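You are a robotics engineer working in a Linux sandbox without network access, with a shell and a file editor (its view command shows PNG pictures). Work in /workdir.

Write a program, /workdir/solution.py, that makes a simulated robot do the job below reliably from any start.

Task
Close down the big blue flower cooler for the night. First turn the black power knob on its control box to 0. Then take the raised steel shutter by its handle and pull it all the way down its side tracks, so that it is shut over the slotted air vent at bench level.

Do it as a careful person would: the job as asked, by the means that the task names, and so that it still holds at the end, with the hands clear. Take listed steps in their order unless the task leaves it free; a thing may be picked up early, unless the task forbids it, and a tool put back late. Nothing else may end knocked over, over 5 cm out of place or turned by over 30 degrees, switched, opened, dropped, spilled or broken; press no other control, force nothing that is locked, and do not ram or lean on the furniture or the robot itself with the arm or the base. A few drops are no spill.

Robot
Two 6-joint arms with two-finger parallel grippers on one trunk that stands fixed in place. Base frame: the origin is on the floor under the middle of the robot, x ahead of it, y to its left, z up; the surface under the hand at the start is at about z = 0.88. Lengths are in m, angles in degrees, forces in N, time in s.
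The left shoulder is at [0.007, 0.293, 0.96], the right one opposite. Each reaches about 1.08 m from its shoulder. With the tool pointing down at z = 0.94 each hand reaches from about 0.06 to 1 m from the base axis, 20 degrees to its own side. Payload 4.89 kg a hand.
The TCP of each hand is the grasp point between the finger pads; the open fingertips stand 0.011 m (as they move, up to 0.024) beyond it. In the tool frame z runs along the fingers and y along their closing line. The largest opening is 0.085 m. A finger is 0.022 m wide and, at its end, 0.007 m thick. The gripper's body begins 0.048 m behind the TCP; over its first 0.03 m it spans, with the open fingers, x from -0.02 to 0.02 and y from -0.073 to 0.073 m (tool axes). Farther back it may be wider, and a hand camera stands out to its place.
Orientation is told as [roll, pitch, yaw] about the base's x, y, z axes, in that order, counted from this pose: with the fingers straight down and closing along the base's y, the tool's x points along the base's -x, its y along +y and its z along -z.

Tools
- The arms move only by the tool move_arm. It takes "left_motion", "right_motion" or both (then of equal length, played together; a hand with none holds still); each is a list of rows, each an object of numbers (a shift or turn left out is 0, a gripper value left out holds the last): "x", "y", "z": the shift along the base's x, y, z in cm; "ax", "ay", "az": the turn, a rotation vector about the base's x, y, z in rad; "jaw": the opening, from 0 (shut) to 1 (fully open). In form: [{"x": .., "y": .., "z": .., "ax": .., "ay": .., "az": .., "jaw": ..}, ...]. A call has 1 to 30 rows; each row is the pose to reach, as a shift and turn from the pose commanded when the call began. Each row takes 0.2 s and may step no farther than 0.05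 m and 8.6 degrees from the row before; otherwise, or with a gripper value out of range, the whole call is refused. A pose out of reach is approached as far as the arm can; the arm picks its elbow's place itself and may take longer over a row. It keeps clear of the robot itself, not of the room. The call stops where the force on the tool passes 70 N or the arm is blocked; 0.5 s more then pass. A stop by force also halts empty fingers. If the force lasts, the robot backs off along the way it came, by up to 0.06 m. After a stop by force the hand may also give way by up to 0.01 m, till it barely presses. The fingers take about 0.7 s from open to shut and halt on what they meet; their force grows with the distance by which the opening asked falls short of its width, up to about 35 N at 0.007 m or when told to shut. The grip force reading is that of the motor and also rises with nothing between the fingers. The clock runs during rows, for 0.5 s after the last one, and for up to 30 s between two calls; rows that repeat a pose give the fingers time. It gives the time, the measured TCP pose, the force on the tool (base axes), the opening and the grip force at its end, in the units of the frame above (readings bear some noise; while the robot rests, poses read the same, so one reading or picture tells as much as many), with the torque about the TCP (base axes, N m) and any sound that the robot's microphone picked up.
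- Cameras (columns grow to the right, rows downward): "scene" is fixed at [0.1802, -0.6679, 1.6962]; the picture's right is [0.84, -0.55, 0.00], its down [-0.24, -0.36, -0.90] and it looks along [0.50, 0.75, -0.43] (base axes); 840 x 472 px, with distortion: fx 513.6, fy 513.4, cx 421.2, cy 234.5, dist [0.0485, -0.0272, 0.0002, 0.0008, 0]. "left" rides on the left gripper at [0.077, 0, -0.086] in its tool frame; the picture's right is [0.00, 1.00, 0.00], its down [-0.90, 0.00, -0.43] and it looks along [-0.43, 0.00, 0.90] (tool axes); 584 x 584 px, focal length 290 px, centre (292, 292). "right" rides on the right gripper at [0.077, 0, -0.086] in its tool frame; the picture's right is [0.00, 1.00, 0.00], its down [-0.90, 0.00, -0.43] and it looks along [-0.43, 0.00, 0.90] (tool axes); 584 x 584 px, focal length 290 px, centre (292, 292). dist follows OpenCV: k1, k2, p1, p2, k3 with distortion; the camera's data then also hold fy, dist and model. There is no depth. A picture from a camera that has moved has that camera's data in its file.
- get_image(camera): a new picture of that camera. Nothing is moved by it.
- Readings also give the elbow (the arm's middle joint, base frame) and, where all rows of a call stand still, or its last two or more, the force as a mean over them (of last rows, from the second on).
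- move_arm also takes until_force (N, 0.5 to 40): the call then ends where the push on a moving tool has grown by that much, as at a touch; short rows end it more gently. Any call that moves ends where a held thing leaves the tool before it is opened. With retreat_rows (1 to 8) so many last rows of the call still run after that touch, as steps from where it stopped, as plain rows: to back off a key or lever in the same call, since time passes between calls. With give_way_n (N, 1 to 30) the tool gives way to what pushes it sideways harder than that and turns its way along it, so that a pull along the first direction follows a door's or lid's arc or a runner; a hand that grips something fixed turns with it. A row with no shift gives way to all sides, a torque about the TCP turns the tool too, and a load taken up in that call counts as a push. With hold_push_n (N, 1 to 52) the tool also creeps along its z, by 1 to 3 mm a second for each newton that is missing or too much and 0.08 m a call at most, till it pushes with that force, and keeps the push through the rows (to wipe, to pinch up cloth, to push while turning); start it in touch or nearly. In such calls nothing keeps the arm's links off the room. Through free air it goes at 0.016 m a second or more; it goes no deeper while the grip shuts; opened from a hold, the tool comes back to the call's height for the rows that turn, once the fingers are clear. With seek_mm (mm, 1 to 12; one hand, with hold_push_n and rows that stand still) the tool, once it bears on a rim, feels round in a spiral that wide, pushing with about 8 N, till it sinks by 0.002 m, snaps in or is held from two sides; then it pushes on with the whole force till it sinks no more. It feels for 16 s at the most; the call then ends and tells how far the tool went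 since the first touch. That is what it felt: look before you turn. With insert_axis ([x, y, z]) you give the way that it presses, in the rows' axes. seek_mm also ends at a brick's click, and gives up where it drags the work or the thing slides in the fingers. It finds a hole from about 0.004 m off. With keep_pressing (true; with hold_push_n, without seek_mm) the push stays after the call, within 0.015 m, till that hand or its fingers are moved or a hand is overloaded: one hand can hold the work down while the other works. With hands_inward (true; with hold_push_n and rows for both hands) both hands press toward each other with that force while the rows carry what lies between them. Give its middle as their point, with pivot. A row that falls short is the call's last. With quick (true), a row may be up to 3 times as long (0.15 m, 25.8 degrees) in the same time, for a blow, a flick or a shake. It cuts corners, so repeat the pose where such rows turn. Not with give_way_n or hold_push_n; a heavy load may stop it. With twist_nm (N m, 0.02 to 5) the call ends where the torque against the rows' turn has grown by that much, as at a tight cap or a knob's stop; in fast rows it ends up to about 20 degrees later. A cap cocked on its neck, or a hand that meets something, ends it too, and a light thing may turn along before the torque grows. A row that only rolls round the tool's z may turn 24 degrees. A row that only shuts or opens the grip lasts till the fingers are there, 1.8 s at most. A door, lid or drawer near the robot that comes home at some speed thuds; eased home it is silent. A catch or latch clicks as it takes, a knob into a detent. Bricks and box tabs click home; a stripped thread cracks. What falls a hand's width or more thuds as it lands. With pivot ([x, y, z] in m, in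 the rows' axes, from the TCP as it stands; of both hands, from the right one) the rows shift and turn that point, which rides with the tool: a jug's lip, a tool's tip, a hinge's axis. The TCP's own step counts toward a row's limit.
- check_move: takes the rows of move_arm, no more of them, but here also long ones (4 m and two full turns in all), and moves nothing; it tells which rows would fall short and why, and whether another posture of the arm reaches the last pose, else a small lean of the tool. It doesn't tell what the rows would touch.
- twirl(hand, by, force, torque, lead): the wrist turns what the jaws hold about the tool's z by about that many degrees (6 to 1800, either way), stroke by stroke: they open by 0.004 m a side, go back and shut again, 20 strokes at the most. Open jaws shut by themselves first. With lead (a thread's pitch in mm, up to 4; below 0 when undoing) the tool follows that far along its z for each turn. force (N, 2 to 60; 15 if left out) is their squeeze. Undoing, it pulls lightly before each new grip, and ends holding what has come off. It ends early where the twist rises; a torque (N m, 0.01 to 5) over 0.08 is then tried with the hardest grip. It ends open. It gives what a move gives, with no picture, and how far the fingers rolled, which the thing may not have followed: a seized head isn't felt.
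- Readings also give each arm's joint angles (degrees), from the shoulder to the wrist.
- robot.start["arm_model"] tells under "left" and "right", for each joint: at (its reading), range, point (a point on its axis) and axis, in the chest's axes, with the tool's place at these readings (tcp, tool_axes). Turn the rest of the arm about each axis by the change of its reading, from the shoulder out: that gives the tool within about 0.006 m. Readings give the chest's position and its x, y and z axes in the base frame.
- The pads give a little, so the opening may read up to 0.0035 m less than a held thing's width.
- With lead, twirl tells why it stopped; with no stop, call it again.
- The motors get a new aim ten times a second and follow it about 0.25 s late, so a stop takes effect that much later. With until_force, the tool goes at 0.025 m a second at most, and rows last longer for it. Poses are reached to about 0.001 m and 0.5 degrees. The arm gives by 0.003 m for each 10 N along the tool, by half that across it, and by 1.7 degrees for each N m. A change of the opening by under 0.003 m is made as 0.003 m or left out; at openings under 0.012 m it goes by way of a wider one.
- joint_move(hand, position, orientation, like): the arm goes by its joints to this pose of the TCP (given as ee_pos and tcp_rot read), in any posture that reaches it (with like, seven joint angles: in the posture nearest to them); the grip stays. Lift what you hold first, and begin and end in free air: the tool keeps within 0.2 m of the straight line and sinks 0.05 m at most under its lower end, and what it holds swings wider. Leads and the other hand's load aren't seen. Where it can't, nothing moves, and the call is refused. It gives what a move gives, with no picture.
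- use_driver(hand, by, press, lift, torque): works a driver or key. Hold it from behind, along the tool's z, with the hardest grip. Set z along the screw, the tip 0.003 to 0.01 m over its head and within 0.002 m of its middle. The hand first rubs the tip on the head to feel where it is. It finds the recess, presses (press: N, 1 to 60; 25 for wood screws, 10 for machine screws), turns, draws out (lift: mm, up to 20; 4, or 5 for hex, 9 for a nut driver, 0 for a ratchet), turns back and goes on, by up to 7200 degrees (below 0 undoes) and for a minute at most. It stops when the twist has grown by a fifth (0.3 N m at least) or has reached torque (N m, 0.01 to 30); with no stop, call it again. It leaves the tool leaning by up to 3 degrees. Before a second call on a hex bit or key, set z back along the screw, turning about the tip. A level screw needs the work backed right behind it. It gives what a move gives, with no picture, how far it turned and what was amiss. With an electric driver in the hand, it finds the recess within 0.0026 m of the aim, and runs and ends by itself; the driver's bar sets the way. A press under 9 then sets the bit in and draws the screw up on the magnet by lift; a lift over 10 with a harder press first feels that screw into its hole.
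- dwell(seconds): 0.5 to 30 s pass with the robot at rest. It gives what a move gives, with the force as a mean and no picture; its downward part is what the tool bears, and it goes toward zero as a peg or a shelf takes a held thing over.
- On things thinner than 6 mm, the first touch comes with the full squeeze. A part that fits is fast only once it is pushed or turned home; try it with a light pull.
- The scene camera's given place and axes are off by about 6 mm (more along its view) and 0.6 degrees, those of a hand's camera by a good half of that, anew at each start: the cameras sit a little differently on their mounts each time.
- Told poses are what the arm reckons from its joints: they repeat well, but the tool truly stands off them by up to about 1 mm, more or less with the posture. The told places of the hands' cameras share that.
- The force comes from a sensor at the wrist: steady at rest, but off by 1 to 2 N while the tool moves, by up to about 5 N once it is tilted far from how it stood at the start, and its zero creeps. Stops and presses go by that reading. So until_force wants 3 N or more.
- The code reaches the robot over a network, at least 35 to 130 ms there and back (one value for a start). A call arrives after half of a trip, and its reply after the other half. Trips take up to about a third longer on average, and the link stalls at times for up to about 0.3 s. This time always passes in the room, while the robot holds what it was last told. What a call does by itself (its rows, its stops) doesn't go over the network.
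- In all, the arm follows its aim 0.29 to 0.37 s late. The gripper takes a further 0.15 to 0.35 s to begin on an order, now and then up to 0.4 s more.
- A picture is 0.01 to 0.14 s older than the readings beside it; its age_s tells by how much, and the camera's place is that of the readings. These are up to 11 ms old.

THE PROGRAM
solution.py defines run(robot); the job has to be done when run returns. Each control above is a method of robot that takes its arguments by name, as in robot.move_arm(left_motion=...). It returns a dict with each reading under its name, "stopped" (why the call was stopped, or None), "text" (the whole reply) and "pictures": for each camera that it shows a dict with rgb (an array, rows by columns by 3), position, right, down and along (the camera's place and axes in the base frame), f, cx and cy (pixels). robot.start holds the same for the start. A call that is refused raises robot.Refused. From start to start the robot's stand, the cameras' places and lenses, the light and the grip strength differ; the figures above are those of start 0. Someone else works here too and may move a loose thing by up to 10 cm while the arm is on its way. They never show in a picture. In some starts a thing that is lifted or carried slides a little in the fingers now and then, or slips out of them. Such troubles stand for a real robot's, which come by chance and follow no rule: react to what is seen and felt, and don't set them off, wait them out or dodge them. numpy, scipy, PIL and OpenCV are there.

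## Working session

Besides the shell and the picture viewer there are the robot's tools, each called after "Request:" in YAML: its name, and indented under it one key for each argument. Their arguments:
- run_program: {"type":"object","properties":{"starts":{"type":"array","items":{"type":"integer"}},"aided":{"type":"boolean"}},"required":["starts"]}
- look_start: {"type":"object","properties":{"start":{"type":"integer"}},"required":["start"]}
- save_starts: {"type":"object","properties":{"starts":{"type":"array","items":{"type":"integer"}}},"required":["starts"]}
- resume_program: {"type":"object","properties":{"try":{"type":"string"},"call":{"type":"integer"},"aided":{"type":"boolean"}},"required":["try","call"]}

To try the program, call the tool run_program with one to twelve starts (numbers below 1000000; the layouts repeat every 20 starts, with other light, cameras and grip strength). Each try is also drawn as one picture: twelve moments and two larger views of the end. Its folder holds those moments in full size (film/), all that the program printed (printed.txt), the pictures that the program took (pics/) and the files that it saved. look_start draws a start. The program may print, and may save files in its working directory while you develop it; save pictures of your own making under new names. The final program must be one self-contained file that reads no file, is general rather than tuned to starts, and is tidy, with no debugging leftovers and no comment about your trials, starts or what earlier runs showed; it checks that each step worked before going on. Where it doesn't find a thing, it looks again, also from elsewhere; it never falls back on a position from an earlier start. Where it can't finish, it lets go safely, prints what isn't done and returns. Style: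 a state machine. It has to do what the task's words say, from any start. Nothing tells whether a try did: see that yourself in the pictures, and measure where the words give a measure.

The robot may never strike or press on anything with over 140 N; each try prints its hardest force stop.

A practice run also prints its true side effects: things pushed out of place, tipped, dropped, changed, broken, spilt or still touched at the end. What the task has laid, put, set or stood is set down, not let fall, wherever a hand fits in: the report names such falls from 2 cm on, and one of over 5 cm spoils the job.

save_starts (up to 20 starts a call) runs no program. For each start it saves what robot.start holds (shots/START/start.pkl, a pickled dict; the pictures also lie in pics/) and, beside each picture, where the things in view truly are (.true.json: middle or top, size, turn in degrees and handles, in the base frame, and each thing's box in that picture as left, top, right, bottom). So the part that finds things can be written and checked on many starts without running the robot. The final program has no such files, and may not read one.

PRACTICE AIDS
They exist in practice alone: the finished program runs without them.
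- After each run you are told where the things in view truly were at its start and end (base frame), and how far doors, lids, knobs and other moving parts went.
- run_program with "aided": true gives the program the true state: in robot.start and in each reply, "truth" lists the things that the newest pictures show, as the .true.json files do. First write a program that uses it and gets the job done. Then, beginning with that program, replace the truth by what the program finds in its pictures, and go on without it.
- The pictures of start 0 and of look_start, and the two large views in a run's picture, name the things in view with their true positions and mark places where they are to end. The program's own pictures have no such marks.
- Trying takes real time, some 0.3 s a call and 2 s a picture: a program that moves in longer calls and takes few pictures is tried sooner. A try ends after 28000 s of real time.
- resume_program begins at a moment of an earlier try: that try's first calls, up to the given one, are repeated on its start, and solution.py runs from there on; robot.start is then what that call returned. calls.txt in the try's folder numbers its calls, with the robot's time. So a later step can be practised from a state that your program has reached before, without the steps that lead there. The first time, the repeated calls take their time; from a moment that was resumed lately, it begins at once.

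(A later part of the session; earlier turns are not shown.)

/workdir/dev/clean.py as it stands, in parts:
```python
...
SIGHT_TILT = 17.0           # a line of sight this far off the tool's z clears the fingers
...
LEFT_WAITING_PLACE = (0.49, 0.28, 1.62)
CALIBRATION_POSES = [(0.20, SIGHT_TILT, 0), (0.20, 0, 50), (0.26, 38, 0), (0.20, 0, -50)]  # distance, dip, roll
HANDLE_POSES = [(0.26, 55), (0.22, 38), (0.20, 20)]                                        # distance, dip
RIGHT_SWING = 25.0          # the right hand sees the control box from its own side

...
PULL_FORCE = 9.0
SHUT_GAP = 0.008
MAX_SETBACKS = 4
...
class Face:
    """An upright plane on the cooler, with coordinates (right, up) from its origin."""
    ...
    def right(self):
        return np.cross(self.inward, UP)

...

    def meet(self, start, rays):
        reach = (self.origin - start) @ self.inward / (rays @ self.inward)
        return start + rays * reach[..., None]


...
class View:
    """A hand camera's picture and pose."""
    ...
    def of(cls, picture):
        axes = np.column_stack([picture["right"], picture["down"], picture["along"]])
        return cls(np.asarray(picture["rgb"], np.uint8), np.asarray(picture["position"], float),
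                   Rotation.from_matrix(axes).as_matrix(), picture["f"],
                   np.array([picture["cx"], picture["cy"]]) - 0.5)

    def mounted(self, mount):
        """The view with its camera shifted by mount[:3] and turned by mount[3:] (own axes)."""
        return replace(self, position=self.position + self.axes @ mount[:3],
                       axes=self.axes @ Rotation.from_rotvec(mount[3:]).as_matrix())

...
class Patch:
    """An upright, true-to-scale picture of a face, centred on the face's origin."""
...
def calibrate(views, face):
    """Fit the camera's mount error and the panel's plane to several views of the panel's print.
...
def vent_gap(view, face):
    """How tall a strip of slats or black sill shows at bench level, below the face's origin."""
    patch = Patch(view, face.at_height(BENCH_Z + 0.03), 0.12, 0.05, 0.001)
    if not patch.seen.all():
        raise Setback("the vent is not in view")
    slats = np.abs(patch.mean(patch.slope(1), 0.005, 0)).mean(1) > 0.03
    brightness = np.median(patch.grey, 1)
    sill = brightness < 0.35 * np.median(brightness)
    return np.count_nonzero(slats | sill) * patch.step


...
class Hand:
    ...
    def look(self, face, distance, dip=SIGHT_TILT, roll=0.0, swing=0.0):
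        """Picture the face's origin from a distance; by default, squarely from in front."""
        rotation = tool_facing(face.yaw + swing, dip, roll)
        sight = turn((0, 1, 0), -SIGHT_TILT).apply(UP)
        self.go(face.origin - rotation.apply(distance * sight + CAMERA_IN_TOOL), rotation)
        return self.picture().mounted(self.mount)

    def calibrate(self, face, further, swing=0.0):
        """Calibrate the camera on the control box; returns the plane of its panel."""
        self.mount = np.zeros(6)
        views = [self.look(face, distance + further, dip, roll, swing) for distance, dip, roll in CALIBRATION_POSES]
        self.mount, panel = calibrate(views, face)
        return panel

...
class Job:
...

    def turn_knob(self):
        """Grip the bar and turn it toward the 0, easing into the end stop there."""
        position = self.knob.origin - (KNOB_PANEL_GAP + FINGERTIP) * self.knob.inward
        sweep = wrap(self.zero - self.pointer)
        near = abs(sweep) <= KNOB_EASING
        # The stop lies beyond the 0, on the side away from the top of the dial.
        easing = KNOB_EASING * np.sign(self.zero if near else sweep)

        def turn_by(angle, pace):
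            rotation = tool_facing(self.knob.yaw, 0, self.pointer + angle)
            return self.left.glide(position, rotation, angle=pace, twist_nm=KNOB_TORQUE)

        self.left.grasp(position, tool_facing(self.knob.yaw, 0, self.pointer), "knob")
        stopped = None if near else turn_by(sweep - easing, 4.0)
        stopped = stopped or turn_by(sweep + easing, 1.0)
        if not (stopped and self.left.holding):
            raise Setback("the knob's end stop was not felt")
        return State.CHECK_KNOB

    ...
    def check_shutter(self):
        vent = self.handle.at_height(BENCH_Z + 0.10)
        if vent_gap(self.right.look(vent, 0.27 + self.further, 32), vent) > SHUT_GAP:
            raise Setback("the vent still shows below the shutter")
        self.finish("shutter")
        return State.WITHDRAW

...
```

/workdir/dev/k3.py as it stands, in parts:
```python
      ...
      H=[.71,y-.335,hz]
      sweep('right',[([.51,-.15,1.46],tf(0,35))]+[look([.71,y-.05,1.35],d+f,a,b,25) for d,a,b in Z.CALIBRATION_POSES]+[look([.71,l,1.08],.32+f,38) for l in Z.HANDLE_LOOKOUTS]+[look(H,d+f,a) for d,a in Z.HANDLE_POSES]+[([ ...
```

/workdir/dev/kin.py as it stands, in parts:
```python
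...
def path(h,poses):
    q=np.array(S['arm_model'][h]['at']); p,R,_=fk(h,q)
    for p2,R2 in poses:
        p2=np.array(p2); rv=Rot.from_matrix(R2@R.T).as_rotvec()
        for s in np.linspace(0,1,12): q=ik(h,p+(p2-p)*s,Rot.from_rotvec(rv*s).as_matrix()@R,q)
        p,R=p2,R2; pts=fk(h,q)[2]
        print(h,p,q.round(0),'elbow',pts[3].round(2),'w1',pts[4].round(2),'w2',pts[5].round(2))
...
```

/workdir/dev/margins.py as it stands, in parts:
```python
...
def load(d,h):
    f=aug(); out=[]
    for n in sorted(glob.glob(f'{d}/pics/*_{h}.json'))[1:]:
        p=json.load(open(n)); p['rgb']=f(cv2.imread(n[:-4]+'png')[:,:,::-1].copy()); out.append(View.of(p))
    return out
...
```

Request:
run_program:
  starts: [9,10,11]
  aided: true

```text
start 9: the program ran to its end; ended at 213 s after 97 calls; force stops 0; side effects: none; picture: runs/006_start9/film.png
truly, at the start (base frame, m): precooler power switch middle [0.697, 0.135, 1.351], turned to 90.0 degrees (shut 0.0, open 90.0); precooler damper middle [0.729, -0.2, 1.079], slid to 0.125 (shut 0.0, open 0.125)
truly, at the end (base frame, m): precooler power switch middle [0.697, 0.135, 1.351], turned to 0.0 degrees (shut 0.0, open 90.0); precooler damper middle [0.729, -0.2, 0.967], slid to 0.0131 (shut 0.0, open 0.125)
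truly, parts that move: precooler power switch turns from 0 (shut) to 90 (open) degrees: 90 at the start, -0 to 90 on the way, 0 at the end; precooler damper slides from 0 (shut) to 125 (open) mm: 125 at the start, 13.1 to 125 on the way, 13.1 at the end; precooler fan turns from 0 (shut) to 360 (open) degrees: 414514 at the start, 414514 to 414514 on the way, 414514 at the end
look_at_knob [0.7095 0.1347 1.3505] 45.1 None
TURN_KNOB: the fingers did not close on the knob
look_at_knob [0.7095 0.1353 1.3505] 45.1 None
look_at_knob [0.7095 0.1347 1.3505] 4.7 None
CHECK_KNOB: the knob doesn't point to 0
look_at_knob [0.7095 0.1347 1.3508] 4.7 None
look_at_knob [0.7095 0.1353 1.3508] -45.0 None
find_handle [0.7095 0.1353 1.3508] -45.0 [ 0.6951 -0.2015  1.1298]
PULL_SHUTTER: the handle slipped from the fingers
find_handle [0.7095 0.1353 1.3508] -45.0 [ 0.6957 -0.2015  1.0698]
gap 0.006
Done: the knob is at 0, the shutter is shut and the hands are clear.

start 10: the program ran to its end; ended at 210 s after 97 calls; force stops 0; side effects: none; picture: runs/006_start10/film.png
truly, at the start (base frame, m): precooler power switch middle [0.697, 0.235, 1.351], turned to 90.0 degrees (shut 0.0, open 90.0); precooler damper middle [0.729, -0.1, 1.079], slid to 0.125 (shut 0.0, open 0.125); precooler fan middle [0.725, -0.35, 1.38], turned to 49606.9 degrees (shut 0.0, open 360.0)
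truly, at the end (base frame, m): precooler power switch middle [0.697, 0.235, 1.351], turned to -0.0 degrees (shut 0.0, open 90.0); precooler damper middle [0.729, -0.1, 0.963], slid to 0.009 (shut 0.0, open 0.125); precooler fan middle [0.725, -0.35, 1.38], turned to 401914.2 degrees (shut 0.0, open 360.0)
truly, parts that move: precooler power switch turns from 0 (shut) to 90 (open) degrees: 90 at the start, -0 to 90 on the way, -0 at the end; precooler damper slides from 0 (shut) to 125 (open) mm: 125 at the start, 9 to 125 on the way, 9 at the end; precooler fan turns from 0 (shut) to 360 (open) degrees: 49606.9 at the start, 49606.9 to 401914 on the way, 401914 at the end
look_at_knob [0.7089 0.2351 1.3508] 44.2 None
TURN_KNOB: the fingers did not close on the knob
look_at_knob [0.7089 0.2348 1.3508] 44.6 None
look_at_knob [0.7089 0.2351 1.3508] 3.5 None
CHECK_KNOB: the knob doesn't point to 0
look_at_knob [0.7089 0.2351 1.3505] 3.6 None
look_at_knob [0.7089 0.2351 1.3508] -45.7 None
find_handle [0.7089 0.2351 1.3508] -45.7 [ 0.6957 -0.1004  1.1293]
PULL_SHUTTER: the handle slipped from the fingers
find_handle [0.7089 0.2351 1.3508] -45.7 [ 0.6969 -0.0995  1.0687]
gap 0.002
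Done: the knob is at 0, the shutter is shut and the hands are clear.

start 11: the program ran to its end; ended at 211 s after 95 calls; force stops 0; side effects: none; picture: runs/006_start11/film.png
truly, at the start (base frame, m): precooler power switch middle [0.697, 0.185, 1.351], turned to 90.0 degrees (shut 0.0, open 90.0); precooler damper middle [0.729, -0.15, 1.079], slid to 0.125 (shut 0.0, open 0.125)
truly, at the end (base frame, m): precooler power switch middle [0.697, 0.185, 1.351], turned to -0.0 degrees (shut 0.0, open 90.0); precooler damper middle [0.729, -0.15, 0.968], slid to 0.0144 (shut 0.0, open 0.125)
truly, parts that move: precooler power switch turns from 0 (shut) to 90 (open) degrees: 90 at the start, -0 to 90 on the way, -0 at the end; precooler damper slides from 0 (shut) to 125 (open) mm: 125 at the start, 14.4 to 125 on the way, 14.4 at the end; precooler fan turns from 0 (shut) to 360 (open) degrees: 401074 at the start, 401074 to 401074 on the way, 401074 at the end
look_at_knob [0.7096 0.1849 1.351 ] 44.7 None
TURN_KNOB: the fingers did not close on the knob
look_at_knob [0.7096 0.1852 1.351 ] 44.6 None
look_at_knob [0.7096 0.1849 1.351 ] 4.0 None
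CHECK_KNOB: the knob doesn't point to 0
look_at_knob [0.7096 0.1849 1.3507] 4.5 None
look_at_knob [0.7096 0.1852 1.351 ] -45.3 None
find_handle [0.7096 0.1852 1.351 ] -45.3 [ 0.696  -0.151   1.1305]
PULL_SHUTTER: the handle slipped from the fingers
find_handle [0.7096 0.1852 1.351 ] -45.3 [ 0.6966 -0.148   1.0719]
gap 0.008
Done: the knob is at 0, the shutter is shut and the hands are clear.
```

```bash
cd /workdir; cp dev/clean.py /tmp/clean_ref.py; cat > dev/gap.py <<'E'
import sys; sys.path.insert(0,'/workdir/dev')
import json, glob, pickle, numpy as np, cv2
from clean import *
ims=[]
for d in ['runs/006_start9','runs/006_start10','runs/006_start11','runs/005_start1','runs/005_start6','runs/005_start8']:
    st=int(d.split('start')[1]); ky=json.load(open(f'shots/{st%20}/pics/000_scene.true.json'))['things'][0]['pivot'][1]
    V=[]
    for n in sorted(glob.glob(f'{d}/pics/*_right.json'))[1:]:
        p=json.load(open(n)); p['rgb']=cv2.imread(n[:-4]+'png')[:,:,::-1].copy(); V.append(View.of(p))
    m,p=calibrate(V[:4],Face(np.array([.71,ky-.09,1.351])))
    p=Patch(V[-1].mounted(m),Face(np.array([.727,ky-.335,.94])),.12,.1,.0005); im=p.rgb.copy()
    cv2.line(im,(0,320),(30,320),(255,0,0))
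    b=np.median(p.grey,1); cv2.polylines(im,[np.c_[b*1.5+60,np.arange(len(b))].astype('i4')],0,(255,255,0))
    ims.append(im)
cv2.imwrite('dev/z.png',np.vstack([np.hstack(ims[:3]),np.hstack(ims[3:])])[:,:,::-1])
E
python3 dev/gap.py
```

```text
(no output)
```

View /workdir/dev/z.png

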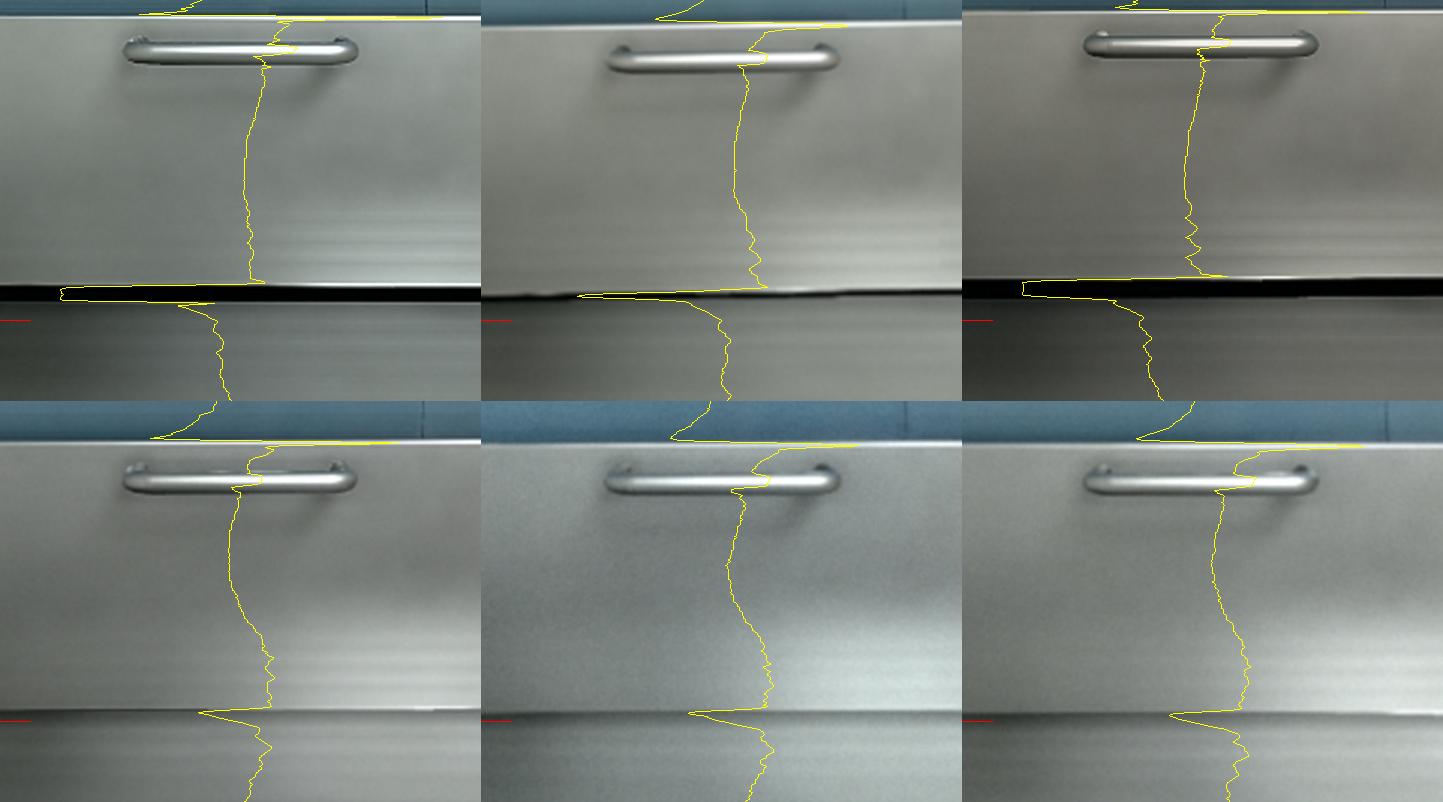

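```bash
cd /workdir; python3 - <<'E'
for fn in ('solution.py','dev/clean.py'):
    s=open(fn).read()
    def rep(a,b):
        global s
        assert s.count(a)==1,a
        s=s.replace(a,b)
    rep("SHUT_GAP = 0.008","SHUT_GAP = 0.0015           # a shut shutter leaves no more than a seam")
    rep("self.right.look(vent, 0.27 + self.further, 32)","self.right.look(vent, 0.29 + self.further, 26)")
    rep("sill = brightness < 0.35 *","sill = brightness < 0.4 *")
    open(fn,'w').write(s)
E
sed -i 's/look(\[.696,y-.335,.98\],.27+f,32)/look([.696,y-.335,.98],.29+f,26)/' dev/k3.py; python3 dev/k3.py | grep right | sort -u
```

```text
right max|y| 0.459 min z 0.993 elbow 26..130
right max|y| 0.461 min z 0.992 elbow 26..140
right max|y| 0.466 min z 0.993 elbow 26..133
right max|y| 0.468 min z 0.992 elbow 26..144
```

Request:
run_program:
  starts: [9,10,11]
  aided: true

```text
start 9: the program ran to its end; ended at 253 s after 117 calls; force stops 0; side effects: none; picture: runs/007_start9/film.png
truly, at the start (base frame, m): precooler power switch middle [0.697, 0.135, 1.351], turned to 90.0 degrees (shut 0.0, open 90.0); precooler damper middle [0.729, -0.2, 1.079], slid to 0.125 (shut 0.0, open 0.125)
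truly, at the end (base frame, m): precooler power switch middle [0.697, 0.135, 1.351], turned to -0.0 degrees (shut 0.0, open 90.0); precooler damper middle [0.729, -0.2, 0.954], slid to -0.0 (shut 0.0, open 0.125)
truly, parts that move: precooler power switch turns from 0 (shut) to 90 (open) degrees: 90 at the start, -0 to 90 on the way, -0 at the end; precooler damper slides from 0 (shut) to 125 (open) mm: 125 at the start, -0 to 125 on the way, -0 at the end; precooler fan turns from 0 (shut) to 360 (open) degrees: 411154 at the start, 411154 to 411154 on the way, 411154 at the end
look_at_knob [0.7086 0.1347 1.3512] 45.9 None
TURN_KNOB: the fingers did not close on the knob
look_at_knob [0.7086 0.1356 1.3509] 45.8 None
look_at_knob [0.7086 0.135  1.3512] 5.0 None
CHECK_KNOB: the knob doesn't point to 0
look_at_knob [0.7086 0.135  1.3506] 5.3 None
look_at_knob [0.7086 0.135  1.3512] -44.1 None
find_handle [0.7086 0.135  1.3512] -44.1 [ 0.6966 -0.2     1.1287]
PULL_SHUTTER: the handle slipped from the fingers
find_handle [0.7086 0.135  1.3512] -44.1 [ 0.6973 -0.201   1.0683]
gap 0.007
CHECK_SHUTTER: the vent still shows below the shutter
find_handle [0.7086 0.135  1.3512] -44.1 [ 0.6949 -0.2     1.014 ]
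gap 0.0
Done: the knob is at 0, the shutter is shut and the hands are clear.

start 10: the program ran to its end; ended at 247 s after 116 calls; force stops 0; side effects: none; picture: runs/007_start10/film.png
truly, at the start (base frame, m): precooler power switch middle [0.697, 0.235, 1.351], turned to 90.0 degrees (shut 0.0, open 90.0); precooler damper middle [0.729, -0.1, 1.079], slid to 0.125 (shut 0.0, open 0.125); precooler fan middle [0.725, -0.35, 1.38], turned to 49606.9 degrees (shut 0.0, open 360.0)
truly, at the end (base frame, m): precooler power switch middle [0.697, 0.235, 1.351], turned to -0.0 degrees (shut 0.0, open 90.0); precooler damper middle [0.729, -0.1, 0.954], slid to -0.0 (shut 0.0, open 0.125); precooler fan middle [0.725, -0.35, 1.38], turned to 405874.2 degrees (shut 0.0, open 360.0)
truly, parts that move: precooler power switch turns from 0 (shut) to 90 (open) degrees: 90 at the start, 0 to 90 on the way, -0 at the end; precooler damper slides from 0 (shut) to 125 (open) mm: 125 at the start, -0 to 125 on the way, -0 at the end; precooler fan turns from 0 (shut) to 360 (open) degrees: 49606.9 at the start, 49606.9 to 405874 on the way, 405874 at the end
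look_at_knob [0.7089 0.2353 1.3509] 44.3 None
TURN_KNOB: the fingers did not close on the knob
look_at_knob [0.7089 0.235  1.3506] 44.5 None
look_at_knob [0.7089 0.2353 1.3509] 4.1 None
CHECK_KNOB: the knob doesn't point to 0
look_at_knob [0.7089 0.235  1.3509] 3.8 None
look_at_knob [0.7089 0.235  1.3509] -45.6 None
find_handle [0.7089 0.235  1.3509] -45.6 [ 0.6954 -0.1015  1.1299]
PULL_SHUTTER: the handle slipped from the fingers
find_handle [0.7089 0.235  1.3509] -45.6 [ 0.6979 -0.1015  1.0687]
gap 0.007
CHECK_SHUTTER: the vent still shows below the shutter
find_handle [0.7089 0.235  1.3509] -45.6 [ 0.6966 -0.1005  1.0162]
gap 0.0
Done: the knob is at 0, the shutter is shut and the hands are clear.

start 11: the program ran to its end; ended at 250 s after 115 calls; force stops 0; side effects: none; picture: runs/007_start11/film.png
truly, at the start (base frame, m): precooler power switch middle [0.697, 0.185, 1.351], turned to 90.0 degrees (shut 0.0, open 90.0); precooler damper middle [0.729, -0.15, 1.079], slid to 0.125 (shut 0.0, open 0.125)
truly, at the end (base frame, m): precooler power switch middle [0.697, 0.185, 1.351], turned to -0.0 degrees (shut 0.0, open 90.0); precooler damper middle [0.729, -0.15, 0.954], slid to -0.0 (shut 0.0, open 0.125)
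truly, parts that move: precooler power switch turns from 0 (shut) to 90 (open) degrees: 90 at the start, -0 to 90 on the way, -0 at the end; precooler damper slides from 0 (shut) to 125 (open) mm: 125 at the start, -0 to 125 on the way, -0 at the end; precooler fan turns from 0 (shut) to 360 (open) degrees: 398554 at the start, 398554 to 398554 on the way, 398554 at the end
look_at_knob [0.7093 0.1848 1.3511] 45.2 None
TURN_KNOB: the fingers did not close on the knob
look_at_knob [0.7093 0.1848 1.3511] 44.8 None
look_at_knob [0.7093 0.1848 1.3511] 4.3 None
CHECK_KNOB: the knob doesn't point to 0
look_at_knob [0.7093 0.1848 1.3508] 4.3 None
look_at_knob [0.7093 0.1851 1.3511] -45.1 None
find_handle [0.7093 0.1851 1.3511] -45.1 [ 0.6965 -0.1485  1.1304]
PULL_SHUTTER: the handle slipped from the fingers
find_handle [0.7093 0.1851 1.3511] -45.1 [ 0.6954 -0.151   1.0713]
gap 0.009000000000000001
CHECK_SHUTTER: the vent still shows below the shutter
find_handle [0.7093 0.1851 1.3511] -45.1 [ 0.6959 -0.1485  1.0186]
gap 0.001
Done: the knob is at 0, the shutter is shut and the hands are clear.
```

```bash
cd /workdir; cat > dev/gap2.py <<'E'
import sys; sys.path.insert(0,'/workdir/dev')
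import json, glob, pickle, numpy as np, cv2
from clean import *
np.set_printoptions(linewidth=200,precision=2,suppress=True)
for d in sorted(sum((glob.glob(a) for a in sys.argv[1:]),[])):
    st=int(d.split('start')[1]); ky=json.load(open(f'shots/{st%20}/pics/000_scene.true.json'))['things'][0]['pivot'][1]
    V=[]
    for n in sorted(glob.glob(f'{d}/pics/*_right.json'))[1:]:
        p=json.load(open(n)); p['rgb']=cv2.imread(n[:-4]+'png')[:,:,::-1].copy(); V.append(View.of(p))
    for v in [v for v in V if v.position[2]<1.035 and v.position[0]<.43]:
        f=Face(np.array([.696,ky-.335,.91])); p=Patch(v,f,.12,.05,.001)
        b=np.median(p.grey,1); b=b/np.median(b); i=b.argmin(); print(d[5:],vent_gap(v,f),b[i-5:i+7])
E
python3 dev/gap2.py 'runs/007*' 'runs/006*'
```

```text
007_start10 0.007 [1.05 1.28 1.1  0.46 0.04 0.01 0.02 0.02 0.01 0.09 0.38 0.66]
007_start10 0.0 [0.95 0.96 0.93 0.86 0.78 0.75 0.78 0.8  0.84 0.87 0.91 0.95]
007_start11 0.01 [1.26 1.28 1.41 1.36 0.36 0.   0.01 0.   0.02 0.01 0.01 0.01]
007_start11 0.0 [0.93 0.93 0.92 1.01 0.63 0.46 0.78 0.75 0.76 0.78 0.84 0.87]
007_start9 0.007 [1.01 1.   1.12 1.   0.2  0.   0.01 0.02 0.01 0.   0.23 0.79]
007_start9 0.0 [0.96 0.96 0.95 1.02 0.8  0.67 0.76 0.76 0.79 0.81 0.84 0.88]
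```

```bash
cd /workdir; cp dev/clean.py solution.py; sed -i 's/^SHUT_GAP = 0.0015 /SHUT_GAP = 0.0025 /; s/sill = brightness < 0.4 \*/sill = brightness < 0.3 */' solution.py; python3 - <<'E'
s=open('solution.py').read()
def rep(a,b):
    global s
    assert s.count(a)==1,a
    s=s.replace(a,b)
a=s.index("CALIBRATION_POSES = ["); b=s.index("RIGHT_SWING =")
s=s[:a]+'''
# Views of a target that has been found: (distance, dip, roll) and (distance, dip).
CALIBRATION_POSES = [(0.20, SIGHT_TILT, 0), (0.20, 0, 50), (0.26, 38, 0), (0.20, 0, -50)]
HANDLE_POSES = [(0.26, 55), (0.22, 38), (0.20, 20)]
'''+s[b:]
rep('''    def turn_knob(self):
''','''    def turn_knob(self):
''')
rep('''        # The stop lies beyond the 0, on the side away from the top of the dial.
''','''        # A knob that is nearly there is turned on, away from the top of the dial, to find its stop.
''')
rep('''    def meet(self, start, rays):
''','''    def meet(self, start, rays):
        """Where rays from `start` meet the plane."""
''')
open('solution.py','w').write(s)
E
python3 -m pyflakes solution.py 2>&1 | head; awk 'length>120' solution.py; sed -n 1,75p solution.py; sed -n '/^class Hand/,/^class State/p' solution.py; tail -5 solution.py; wc -l solution.py
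```

```text
python3.13: No module named pyflakes
"""Close down the flower cooler: power knob to 0, then the shutter down over the vent.

The left hand turns the knob and the right hand pulls the shutter. Each hand first
calibrates its camera on the print of the control box, then measures its target,
acts under a force or torque limit, and checks the result in a new picture.

Lengths are in m and angles in degrees. Angles on the cooler's face are counted
clockwise from straight up, as the robot sees them.
"""
from dataclasses import dataclass, replace
from enum import Enum, auto
from itertools import combinations

import cv2
import numpy as np
from scipy import ndimage
from scipy.optimize import least_squares
from scipy.spatial.transform import Rotation

# The robot and its bench.
AHEAD = np.array([1.0, 0.0, 0.0])
UP = np.array([0.0, 0.0, 1.0])
BENCH_Z = 0.88
TOOL_DOWN = Rotation.from_euler("y", 180, degrees=True)
CAMERA_IN_TOOL = np.array([0.077, 0.0, -0.086])
SIGHT_TILT = 17.0           # a line of sight this far off the tool's z clears the fingers
FINGER_ROW = 325            # the fingers show in a hand picture from this row on
FINGERTIP = 0.024           # how far shut fingertips stand beyond the TCP
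MAX_ROWS = 30

# Places to look from: TCP positions when seeking the knob, base y when seeking the handle.
KNOB_LOOKOUTS = [(0.49, 0.18, 1.45), (0.49, 0.28, 1.45), (0.49, 0.28, 1.56), (0.51, 0.16, 1.56),
                 (0.52, 0.12, 1.42), (0.53, 0.14, 1.30), (0.52, 0.26, 1.30)]
HANDLE_LOOKOUTS = [-0.15, -0.27, -0.03, 0.07]
LEFT_WAITING_PLACE = (0.49, 0.28, 1.62)

# Views of a target that has been found: (distance, dip, roll) and (distance, dip).
CALIBRATION_POSES = [(0.20, SIGHT_TILT, 0), (0.20, 0, 50), (0.26, 38, 0), (0.20, 0, -50)]
HANDLE_POSES = [(0.26, 55), (0.22, 38), (0.20, 20)]
RIGHT_SWING = 25.0          # the right hand sees the control box from its own side

# Handling.
STAND_OFF = 0.06            # a grasp begins and ends this far back along the tool
GRASP_JAW = 0.4
TOUCH_FORCE = 6.0
GRIP_WIDTHS = (0.005, 0.020)
KNOB_SIZES = (0.030, 0.060)
KNOB_PANEL_GAP = 0.010      # keeps the fingertips off the knob's skirt
KNOB_TORQUE = 0.35
KNOB_EASING = 10.0          # the turn is slow within this angle of the 0
KNOB_TOLERANCE = 7.0
HANDLE_DIP = 25.0           # keeps the wrist above the bench with the shutter down
HANDLE_BEYOND_TCP = 0.010   # keeps the fingertips off the shutter
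LOWEST_TCP_Z = BENCH_Z + 0.10
PULL_FORCE = 9.0
SHUT_GAP = 0.0025           # a shut shutter leaves no more than a seam
MAX_SETBACKS = 4


class Setback(Exception):
    """A step did not work out."""


def turn(axis, angle):
    return Rotation.from_rotvec(np.radians(angle) * np.asarray(axis, float))


def wrap(angle):
    return (angle + 180.0) % 360.0 - 180.0


def tool_facing(yaw, dip, roll=0.0):
    """The tool pointing `dip` below level toward `yaw`, rolled clockwise about its z."""
    return turn(UP, yaw) * turn((0, 1, 0), dip - 90) * TOOL_DOWN * turn(UP, roll)

class Hand:
    """One arm with its gripper and camera."""

    def __init__(self, robot, side):
        self.robot, self.side = robot, side
        self.reply = robot.start
        self.home = self.aim = self.pose
        self.mount = np.zeros(6)
        self.at_work = False

    def reading(self, name):
        return self.reply[f"{self.side}_{name}"]

    @property
    def pose(self):
        rotation = Rotation.from_euler("xyz", self.reading("tcp_rot"), degrees=True)
        return np.array(self.reading("ee_pos"), float), rotation * TOOL_DOWN

    @property
    def holding(self):
        return GRIP_WIDTHS[0] < self.reading("gripper_width") < GRIP_WIDTHS[1]

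    @property
    def ready_pose(self):
        """A pose ahead of home from which the hand passes freely to and from its work."""
        return self.home[0] + 0.15 * AHEAD, tool_facing(0, 35)

    def is_at(self, position, rotation):
        here, turned = self.pose
        return np.linalg.norm(here - position) < 0.002 and (turned * rotation.inv()).magnitude() < np.radians(1.5)

    def send(self, rows, aim, **limits):
        """Play rows that end at the pose `aim`, and keep track of the commanded pose."""
        self.reply = self.robot.move_arm(**{f"{self.side}_motion": rows}, **limits)
        self.aim = self.pose if self.reply["stopped"] else aim
        return self.reply["stopped"]

    def glide(self, position, rotation, step=0.03, angle=7.0, **limits):
        """Go straight toward a pose and come to rest. Returns why it was stopped, or None."""
        while True:
            shift = np.asarray(position) - self.aim[0]
            spin = (rotation * self.aim[1].inv()).as_rotvec()
            count = int(max(np.linalg.norm(shift) / step, np.degrees(np.linalg.norm(spin)) / angle)) + 1
            shares = np.minimum(np.arange(1, count + 3) / count, 1.0)[:MAX_ROWS]
            rows = [dict(zip(("x", "y", "z", "ax", "ay", "az"), (share * np.r_[100 * shift, spin]).tolist()))
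                    for share in shares]
            aim = (self.aim[0] + shares[-1] * shift, Rotation.from_rotvec(shares[-1] * spin) * self.aim[1])
            stopped = self.send(rows, aim, **limits)
            if stopped or shares[-1] == 1.0:
                return stopped

    def go(self, position, rotation, **options):
        """Go through free air to a pose, and check that it was reached."""
        for _ in range(2):
            stopped = self.glide(position, rotation, **options)
            if stopped:
                raise Setback(f"the {self.side} hand met something: {stopped}")
            if self.is_at(position, rotation):
                return
            self.aim = self.pose
        raise Setback(f"the {self.side} hand can't reach {np.round(position, 3)}")

    def jaw(self, opening):
        self.send([{"jaw": opening}] * 3, self.aim)

    def picture(self):
        return View.of(self.robot.get_image(camera=self.side)["pictures"][self.side])

    def look(self, face, distance, dip=SIGHT_TILT, roll=0.0, swing=0.0):
        """Picture the face's origin from a distance; by default, squarely from in front."""
        rotation = tool_facing(face.yaw + swing, dip, roll)
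        sight = turn((0, 1, 0), -SIGHT_TILT).apply(UP)
        self.go(face.origin - rotation.apply(distance * sight + CAMERA_IN_TOOL), rotation)
        return self.picture().mounted(self.mount)

    def calibrate(self, face, further, swing=0.0):
        """Calibrate the camera on the control box; returns the plane of its panel."""
        self.mount = np.zeros(6)
        views = [self.look(face, distance + further, dip, roll, swing) for distance, dip, roll in CALIBRATION_POSES]
        self.mount, panel = calibrate(views, face)
        return panel

    def grasp(self, position, rotation, name):
        """Come in along the tool, feeling for contact, and close on a bar."""
        self.go(position - STAND_OFF * rotation.apply(UP), rotation)
        self.jaw(GRASP_JAW)
        self.at_work = True
        self.go(position, rotation, step=0.003, until_force=TOUCH_FORCE)
        self.jaw(0.0)
        if not self.holding:
            raise Setback(f"the fingers did not close on the {name}")

    def release(self):
        """Let go, draw straight back and open fully."""
        if self.at_work:
            self.jaw(GRASP_JAW)
            if self.reading("gripper_width") < GRIP_WIDTHS[1]:
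                raise Setback(f"the {self.side} hand doesn't open")
            position, rotation = self.aim = self.pose
            self.go(position - STAND_OFF * rotation.apply(UP), rotation, step=0.004, until_force=2 * TOUCH_FORCE)
            self.at_work = False
            self.jaw(1.0)


# ---------------------------------------------------------------- the job

class State(Enum):
        return State.END


def run(robot):
    Job(robot).run()
683 solution.py
```

Request:
run_program:
  starts: [112,213,314,415,516,617,718,819,920,1021,1122,1223]

```text
start 112: the program ran to its end; ended at 130 s after 60 calls; force stops 0; side effects: none; picture: runs/008_start112/film.png
truly, at the start (base frame, m): precooler power switch middle [0.697, 0.185, 1.351], turned to 90.0 degrees (shut 0.0, open 90.0); precooler damper middle [0.729, -0.15, 1.079], slid to 0.125 (shut 0.0, open 0.125); precooler fan middle [0.725, -0.4, 1.38], turned to 48826.9 degrees (shut 0.0, open 360.0)
truly, at the end (base frame, m): precooler power switch middle [0.697, 0.185, 1.351], turned to -0.0 degrees (shut 0.0, open 90.0); precooler damper middle [0.729, -0.15, 0.954], slid to -0.0 (shut 0.0, open 0.125); precooler fan middle [0.725, -0.4, 1.38], turned to 249993.9 degrees (shut 0.0, open 360.0)
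truly, parts that move: precooler power switch turns from 0 (shut) to 90 (open) degrees: 90 at the start, -0 to 90 on the way, -0 at the end; precooler damper slides from 0 (shut) to 125 (open) mm: 125 at the start, -0 to 125 on the way, -0 at the end; precooler fan turns from 0 (shut) to 360 (open) degrees: 48826.9 at the start, 48826.9 to 249994 on the way, 249994 at the end
Done: the knob is at 0, the shutter is shut and the hands are clear.

start 213: the program ran to its end; ended at 139 s after 62 calls; force stops 0; side effects: none; picture: runs/008_start213/film.png
truly, at the start (base frame, m): precooler power switch middle [0.697, 0.185, 1.351], turned to 90.0 degrees (shut 0.0, open 90.0); precooler damper middle [0.729, -0.15, 1.079], slid to 0.125 (shut 0.0, open 0.125); precooler fan middle [0.725, -0.4, 1.38], turned to 49126.9 degrees (shut 0.0, open 360.0)
truly, at the end (base frame, m): precooler power switch middle [0.697, 0.185, 1.351], turned to -0.0 degrees (shut 0.0, open 90.0); precooler damper middle [0.729, -0.15, 0.954], slid to -0.0 (shut 0.0, open 0.125); precooler fan middle [0.725, -0.4, 1.38], turned to 274713.9 degrees (shut 0.0, open 360.0)
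truly, parts that move: precooler power switch turns from 0 (shut) to 90 (open) degrees: 90 at the start, -0 to 90 on the way, -0 at the end; precooler damper slides from 0 (shut) to 125 (open) mm: 125 at the start, -0 to 125 on the way, -0 at the end; precooler fan turns from 0 (shut) to 360 (open) degrees: 49126.9 at the start, 49126.9 to 274714 on the way, 274714 at the end
Done: the knob is at 0, the shutter is shut and the hands are clear.

start 314: the program ran to its end; ended at 131 s after 60 calls; force stops 0; side effects: none; picture: runs/008_start314/film.png
truly, at the start (base frame, m): precooler power switch middle [0.697, 0.185, 1.351], turned to 90.0 degrees (shut 0.0, open 90.0); precooler damper middle [0.729, -0.15, 1.079], slid to 0.125 (shut 0.0, open 0.125)
truly, at the end (base frame, m): precooler power switch middle [0.697, 0.185, 1.351], turned to -0.0 degrees (shut 0.0, open 90.0); precooler damper middle [0.729, -0.15, 0.954], slid to -0.0 (shut 0.0, open 0.125)
truly, parts that move: precooler power switch turns from 0 (shut) to 90 (open) degrees: 90 at the start, -0 to 90 on the way, -0 at the end; precooler damper slides from 0 (shut) to 125 (open) mm: 125 at the start, -0 to 125 on the way, -0 at the end; precooler fan turns from 0 (shut) to 360 (open) degrees: 254314 at the start, 254314 to 254314 on the way, 254314 at the end
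Done: the knob is at 0, the shutter is shut and the hands are clear.

start 415: the program ran to its end; ended at 139 s after 60 calls; force stops 0; side effects: none; picture: runs/008_start415/film.png
truly, at the start (base frame, m): precooler power switch middle [0.697, 0.185, 1.351], turned to 90.0 degrees (shut 0.0, open 90.0); precooler damper middle [0.729, -0.15, 1.079], slid to 0.125 (shut 0.0, open 0.125)
truly, at the end (base frame, m): precooler power switch middle [0.697, 0.185, 1.351], turned to -0.0 degrees (shut 0.0, open 90.0); precooler damper middle [0.729, -0.15, 0.954], slid to -0.0 (shut 0.0, open 0.125)
truly, parts that move: precooler power switch turns from 0 (shut) to 90 (open) degrees: 90 at the start, -0 to 90 on the way, -0 at the end; precooler damper slides from 0 (shut) to 125 (open) mm: 125 at the start, -0 to 125 on the way, -0 at the end; precooler fan turns from 0 (shut) to 360 (open) degrees: 262834 at the start, 262834 to 262834 on the way, 262834 at the end
Done: the knob is at 0, the shutter is shut and the hands are clear.

start 516: the program ran to its end; ended at 137 s after 62 calls; force stops 0; side effects: none; picture: runs/008_start516/film.png
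truly, at the start (base frame, m): precooler power switch middle [0.697, 0.185, 1.351], turned to 90.0 degrees (shut 0.0, open 90.0); precooler damper middle [0.729, -0.15, 1.079], slid to 0.125 (shut 0.0, open 0.125); precooler fan middle [0.725, -0.4, 1.38], turned to 49066.9 degrees (shut 0.0, open 360.0)
truly, at the end (base frame, m): precooler power switch middle [0.697, 0.185, 1.351], turned to 0.0 degrees (shut 0.0, open 90.0); precooler damper middle [0.729, -0.15, 0.954], slid to -0.0 (shut 0.0, open 0.125); precooler fan middle [0.725, -0.4, 1.38], turned to 271953.9 degrees (shut 0.0, open 360.0)
truly, parts that move: precooler power switch turns from 0 (shut) to 90 (open) degrees: 90 at the start, 0 to 90 on the way, 0 at the end; precooler damper slides from 0 (shut) to 125 (open) mm: 125 at the start, -0 to 125 on the way, -0 at the end; precooler fan turns from 0 (shut) to 360 (open) degrees: 49066.9 at the start, 49066.9 to 271954 on the way, 271954 at the end
Done: the knob is at 0, the shutter is shut and the hands are clear.

start 617: the program ran to its end; ended at 131 s after 62 calls; force stops 0; side effects: none; picture: runs/008_start617/film.png
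truly, at the start (base frame, m): precooler power switch middle [0.697, 0.185, 1.351], turned to 90.0 degrees (shut 0.0, open 90.0); precooler damper middle [0.729, -0.15, 1.079], slid to 0.125 (shut 0.0, open 0.125)
truly, at the end (base frame, m): precooler power switch middle [0.697, 0.185, 1.351], turned to -0.0 degrees (shut 0.0, open 90.0); precooler damper middle [0.729, -0.15, 0.954], slid to -0.0 (shut 0.0, open 0.125)
truly, parts that move: precooler power switch turns from 0 (shut) to 90 (open) degrees: 90 at the start, -0 to 90 on the way, -0 at the end; precooler damper slides from 0 (shut) to 125 (open) mm: 125 at the start, -0 to 125 on the way, -0 at the end; precooler fan turns from 0 (shut) to 360 (open) degrees: 261034 at the start, 261034 to 261034 on the way, 261034 at the end
Done: the knob is at 0, the shutter is shut and the hands are clear.

start 718: the program ran to its end; ended at 135 s after 62 calls; force stops 0; side effects: none; picture: runs/008_start718/film.png
truly, at the start (base frame, m): precooler power switch middle [0.697, 0.185, 1.351], turned to 90.0 degrees (shut 0.0, open 90.0); precooler damper middle [0.729, -0.15, 1.079], slid to 0.125 (shut 0.0, open 0.125); precooler fan middle [0.725, -0.4, 1.38], turned to 49186.9 degrees (shut 0.0, open 360.0)
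truly, at the end (base frame, m): precooler power switch middle [0.697, 0.185, 1.351], turned to 0.0 degrees (shut 0.0, open 90.0); precooler damper middle [0.729, -0.15, 0.954], slid to -0.0 (shut 0.0, open 0.125); precooler fan middle [0.725, -0.4, 1.38], turned to 265713.9 degrees (shut 0.0, open 360.0)
truly, parts that move: precooler power switch turns from 0 (shut) to 90 (open) degrees: 90 at the start, -0 to 90 on the way, 0 at the end; precooler damper slides from 0 (shut) to 125 (open) mm: 125 at the start, -0 to 125 on the way, -0 at the end; precooler fan turns from 0 (shut) to 360 (open) degrees: 49186.9 at the start, 49186.9 to 265714 on the way, 265714 at the end
Done: the knob is at 0, the shutter is shut and the hands are clear.

start 819: the program ran to its end; ended at 135 s after 62 calls; force stops 0; side effects: none; picture: runs/008_start819/film.png
truly, at the start (base frame, m): precooler power switch middle [0.697, 0.185, 1.351], turned to 90.0 degrees (shut 0.0, open 90.0); precooler damper middle [0.729, -0.15, 1.079], slid to 0.125 (shut 0.0, open 0.125); precooler fan middle [0.725, -0.4, 1.38], turned to 49486.9 degrees (shut 0.0, open 360.0)
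truly, at the end (base frame, m): precooler power switch middle [0.697, 0.185, 1.351], turned to -0.0 degrees (shut 0.0, open 90.0); precooler damper middle [0.729, -0.15, 0.954], slid to -0.0 (shut 0.0, open 0.125); precooler fan middle [0.725, -0.4, 1.38], turned to 268233.9 degrees (shut 0.0, open 360.0)
truly, parts that move: precooler power switch turns from 0 (shut) to 90 (open) degrees: 90 at the start, -0 to 90 on the way, -0 at the end; precooler damper slides from 0 (shut) to 125 (open) mm: 125 at the start, -0 to 125 on the way, -0 at the end; precooler fan turns from 0 (shut) to 360 (open) degrees: 49486.9 at the start, 49486.9 to 268234 on the way, 268234 at the end
Done: the knob is at 0, the shutter is shut and the hands are clear.

start 920: the program ran to its end; ended at 137 s after 62 calls; force stops 0; side effects: none; picture: runs/008_start920/film.png
truly, at the start (base frame, m): precooler power switch middle [0.697, 0.135, 1.351], turned to 90.0 degrees (shut 0.0, open 90.0); precooler damper middle [0.729, -0.2, 1.079], slid to 0.125 (shut 0.0, open 0.125)
truly, at the end (base frame, m): precooler power switch middle [0.697, 0.135, 1.351], turned to -0.0 degrees (shut 0.0, open 90.0); precooler damper middle [0.729, -0.2, 0.954], slid to -0.0 (shut 0.0, open 0.125)
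truly, parts that move: precooler power switch turns from 0 (shut) to 90 (open) degrees: 90 at the start, -0 to 90 on the way, -0 at the end; precooler damper slides from 0 (shut) to 125 (open) mm: 125 at the start, -0 to 125 on the way, -0 at the end; precooler fan turns from 0 (shut) to 360 (open) degrees: 270634 at the start, 270634 to 270634 on the way, 270634 at the end
Done: the knob is at 0, the shutter is shut and the hands are clear.

start 1021: the program ran to its end; ended at 132 s after 62 calls; force stops 0; side effects: none; picture: runs/008_start1021/film.png
truly, at the start (base frame, m): precooler power switch middle [0.697, 0.235, 1.351], turned to 90.0 degrees (shut 0.0, open 90.0); precooler damper middle [0.729, -0.1, 1.079], slid to 0.125 (shut 0.0, open 0.125); precooler fan middle [0.725, -0.35, 1.38], turned to 49126.9 degrees (shut 0.0, open 360.0)
truly, at the end (base frame, m): precooler power switch middle [0.697, 0.235, 1.351], turned to -0.0 degrees (shut 0.0, open 90.0); precooler damper middle [0.729, -0.1, 0.954], slid to -0.0 (shut 0.0, open 0.125); precooler fan middle [0.725, -0.35, 1.38], turned to 263193.9 degrees (shut 0.0, open 360.0)
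truly, parts that move: precooler power switch turns from 0 (shut) to 90 (open) degrees: 90 at the start, -0 to 90 on the way, -0 at the end; precooler damper slides from 0 (shut) to 125 (open) mm: 125 at the start, -0 to 125 on the way, -0 at the end; precooler fan turns from 0 (shut) to 360 (open) degrees: 49126.9 at the start, 49126.9 to 263194 on the way, 263194 at the end
Done: the knob is at 0, the shutter is shut and the hands are clear.

start 1122: the program ran to its end; ended at 131 s after 60 calls; force stops 0; side effects: none; picture: runs/008_start1122/film.png
truly, at the start (base frame, m): precooler power switch middle [0.697, 0.185, 1.351], turned to 90.0 degrees (shut 0.0, open 90.0); precooler damper middle [0.729, -0.15, 1.079], slid to 0.125 (shut 0.0, open 0.125)
truly, at the end (base frame, m): precooler power switch middle [0.697, 0.185, 1.351], turned to -0.0 degrees (shut 0.0, open 90.0); precooler damper middle [0.729, -0.15, 0.954], slid to -0.0 (shut 0.0, open 0.125)
truly, parts that move: precooler power switch turns from 0 (shut) to 90 (open) degrees: 90 at the start, 0 to 90 on the way, -0 at the end; precooler damper slides from 0 (shut) to 125 (open) mm: 125 at the start, -0 to 125 on the way, -0 at the end; precooler fan turns from 0 (shut) to 360 (open) degrees: 252874 at the start, 252874 to 252874 on the way, 252874 at the end
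Done: the knob is at 0, the shutter is shut and the hands are clear.

start 1223: the program ran to its end; ended at 130 s after 60 calls; force stops 0; side effects: none; picture: runs/008_start1223/film.png
truly, at the start (base frame, m): precooler power switch middle [0.697, 0.135, 1.351], turned to 90.0 degrees (shut 0.0, open 90.0); precooler damper middle [0.729, -0.2, 1.079], slid to 0.125 (shut 0.0, open 0.125)
truly, at the end (base frame, m): precooler power switch middle [0.697, 0.135, 1.351], turned to -0.0 degrees (shut 0.0, open 90.0); precooler damper middle [0.729, -0.2, 0.954], slid to -0.0 (shut 0.0, open 0.125)
truly, parts that move: precooler power switch turns from 0 (shut) to 90 (open) degrees: 90 at the start, -0 to 90 on the way, -0 at the end; precooler damper slides from 0 (shut) to 125 (open) mm: 125 at the start, -0 to 125 on the way, -0 at the end; precooler fan turns from 0 (shut) to 360 (open) degrees: 251074 at the start, 251074 to 251074 on the way, 251074 at the end
Done: the knob is at 0, the shutter is shut and the hands are clear.
```

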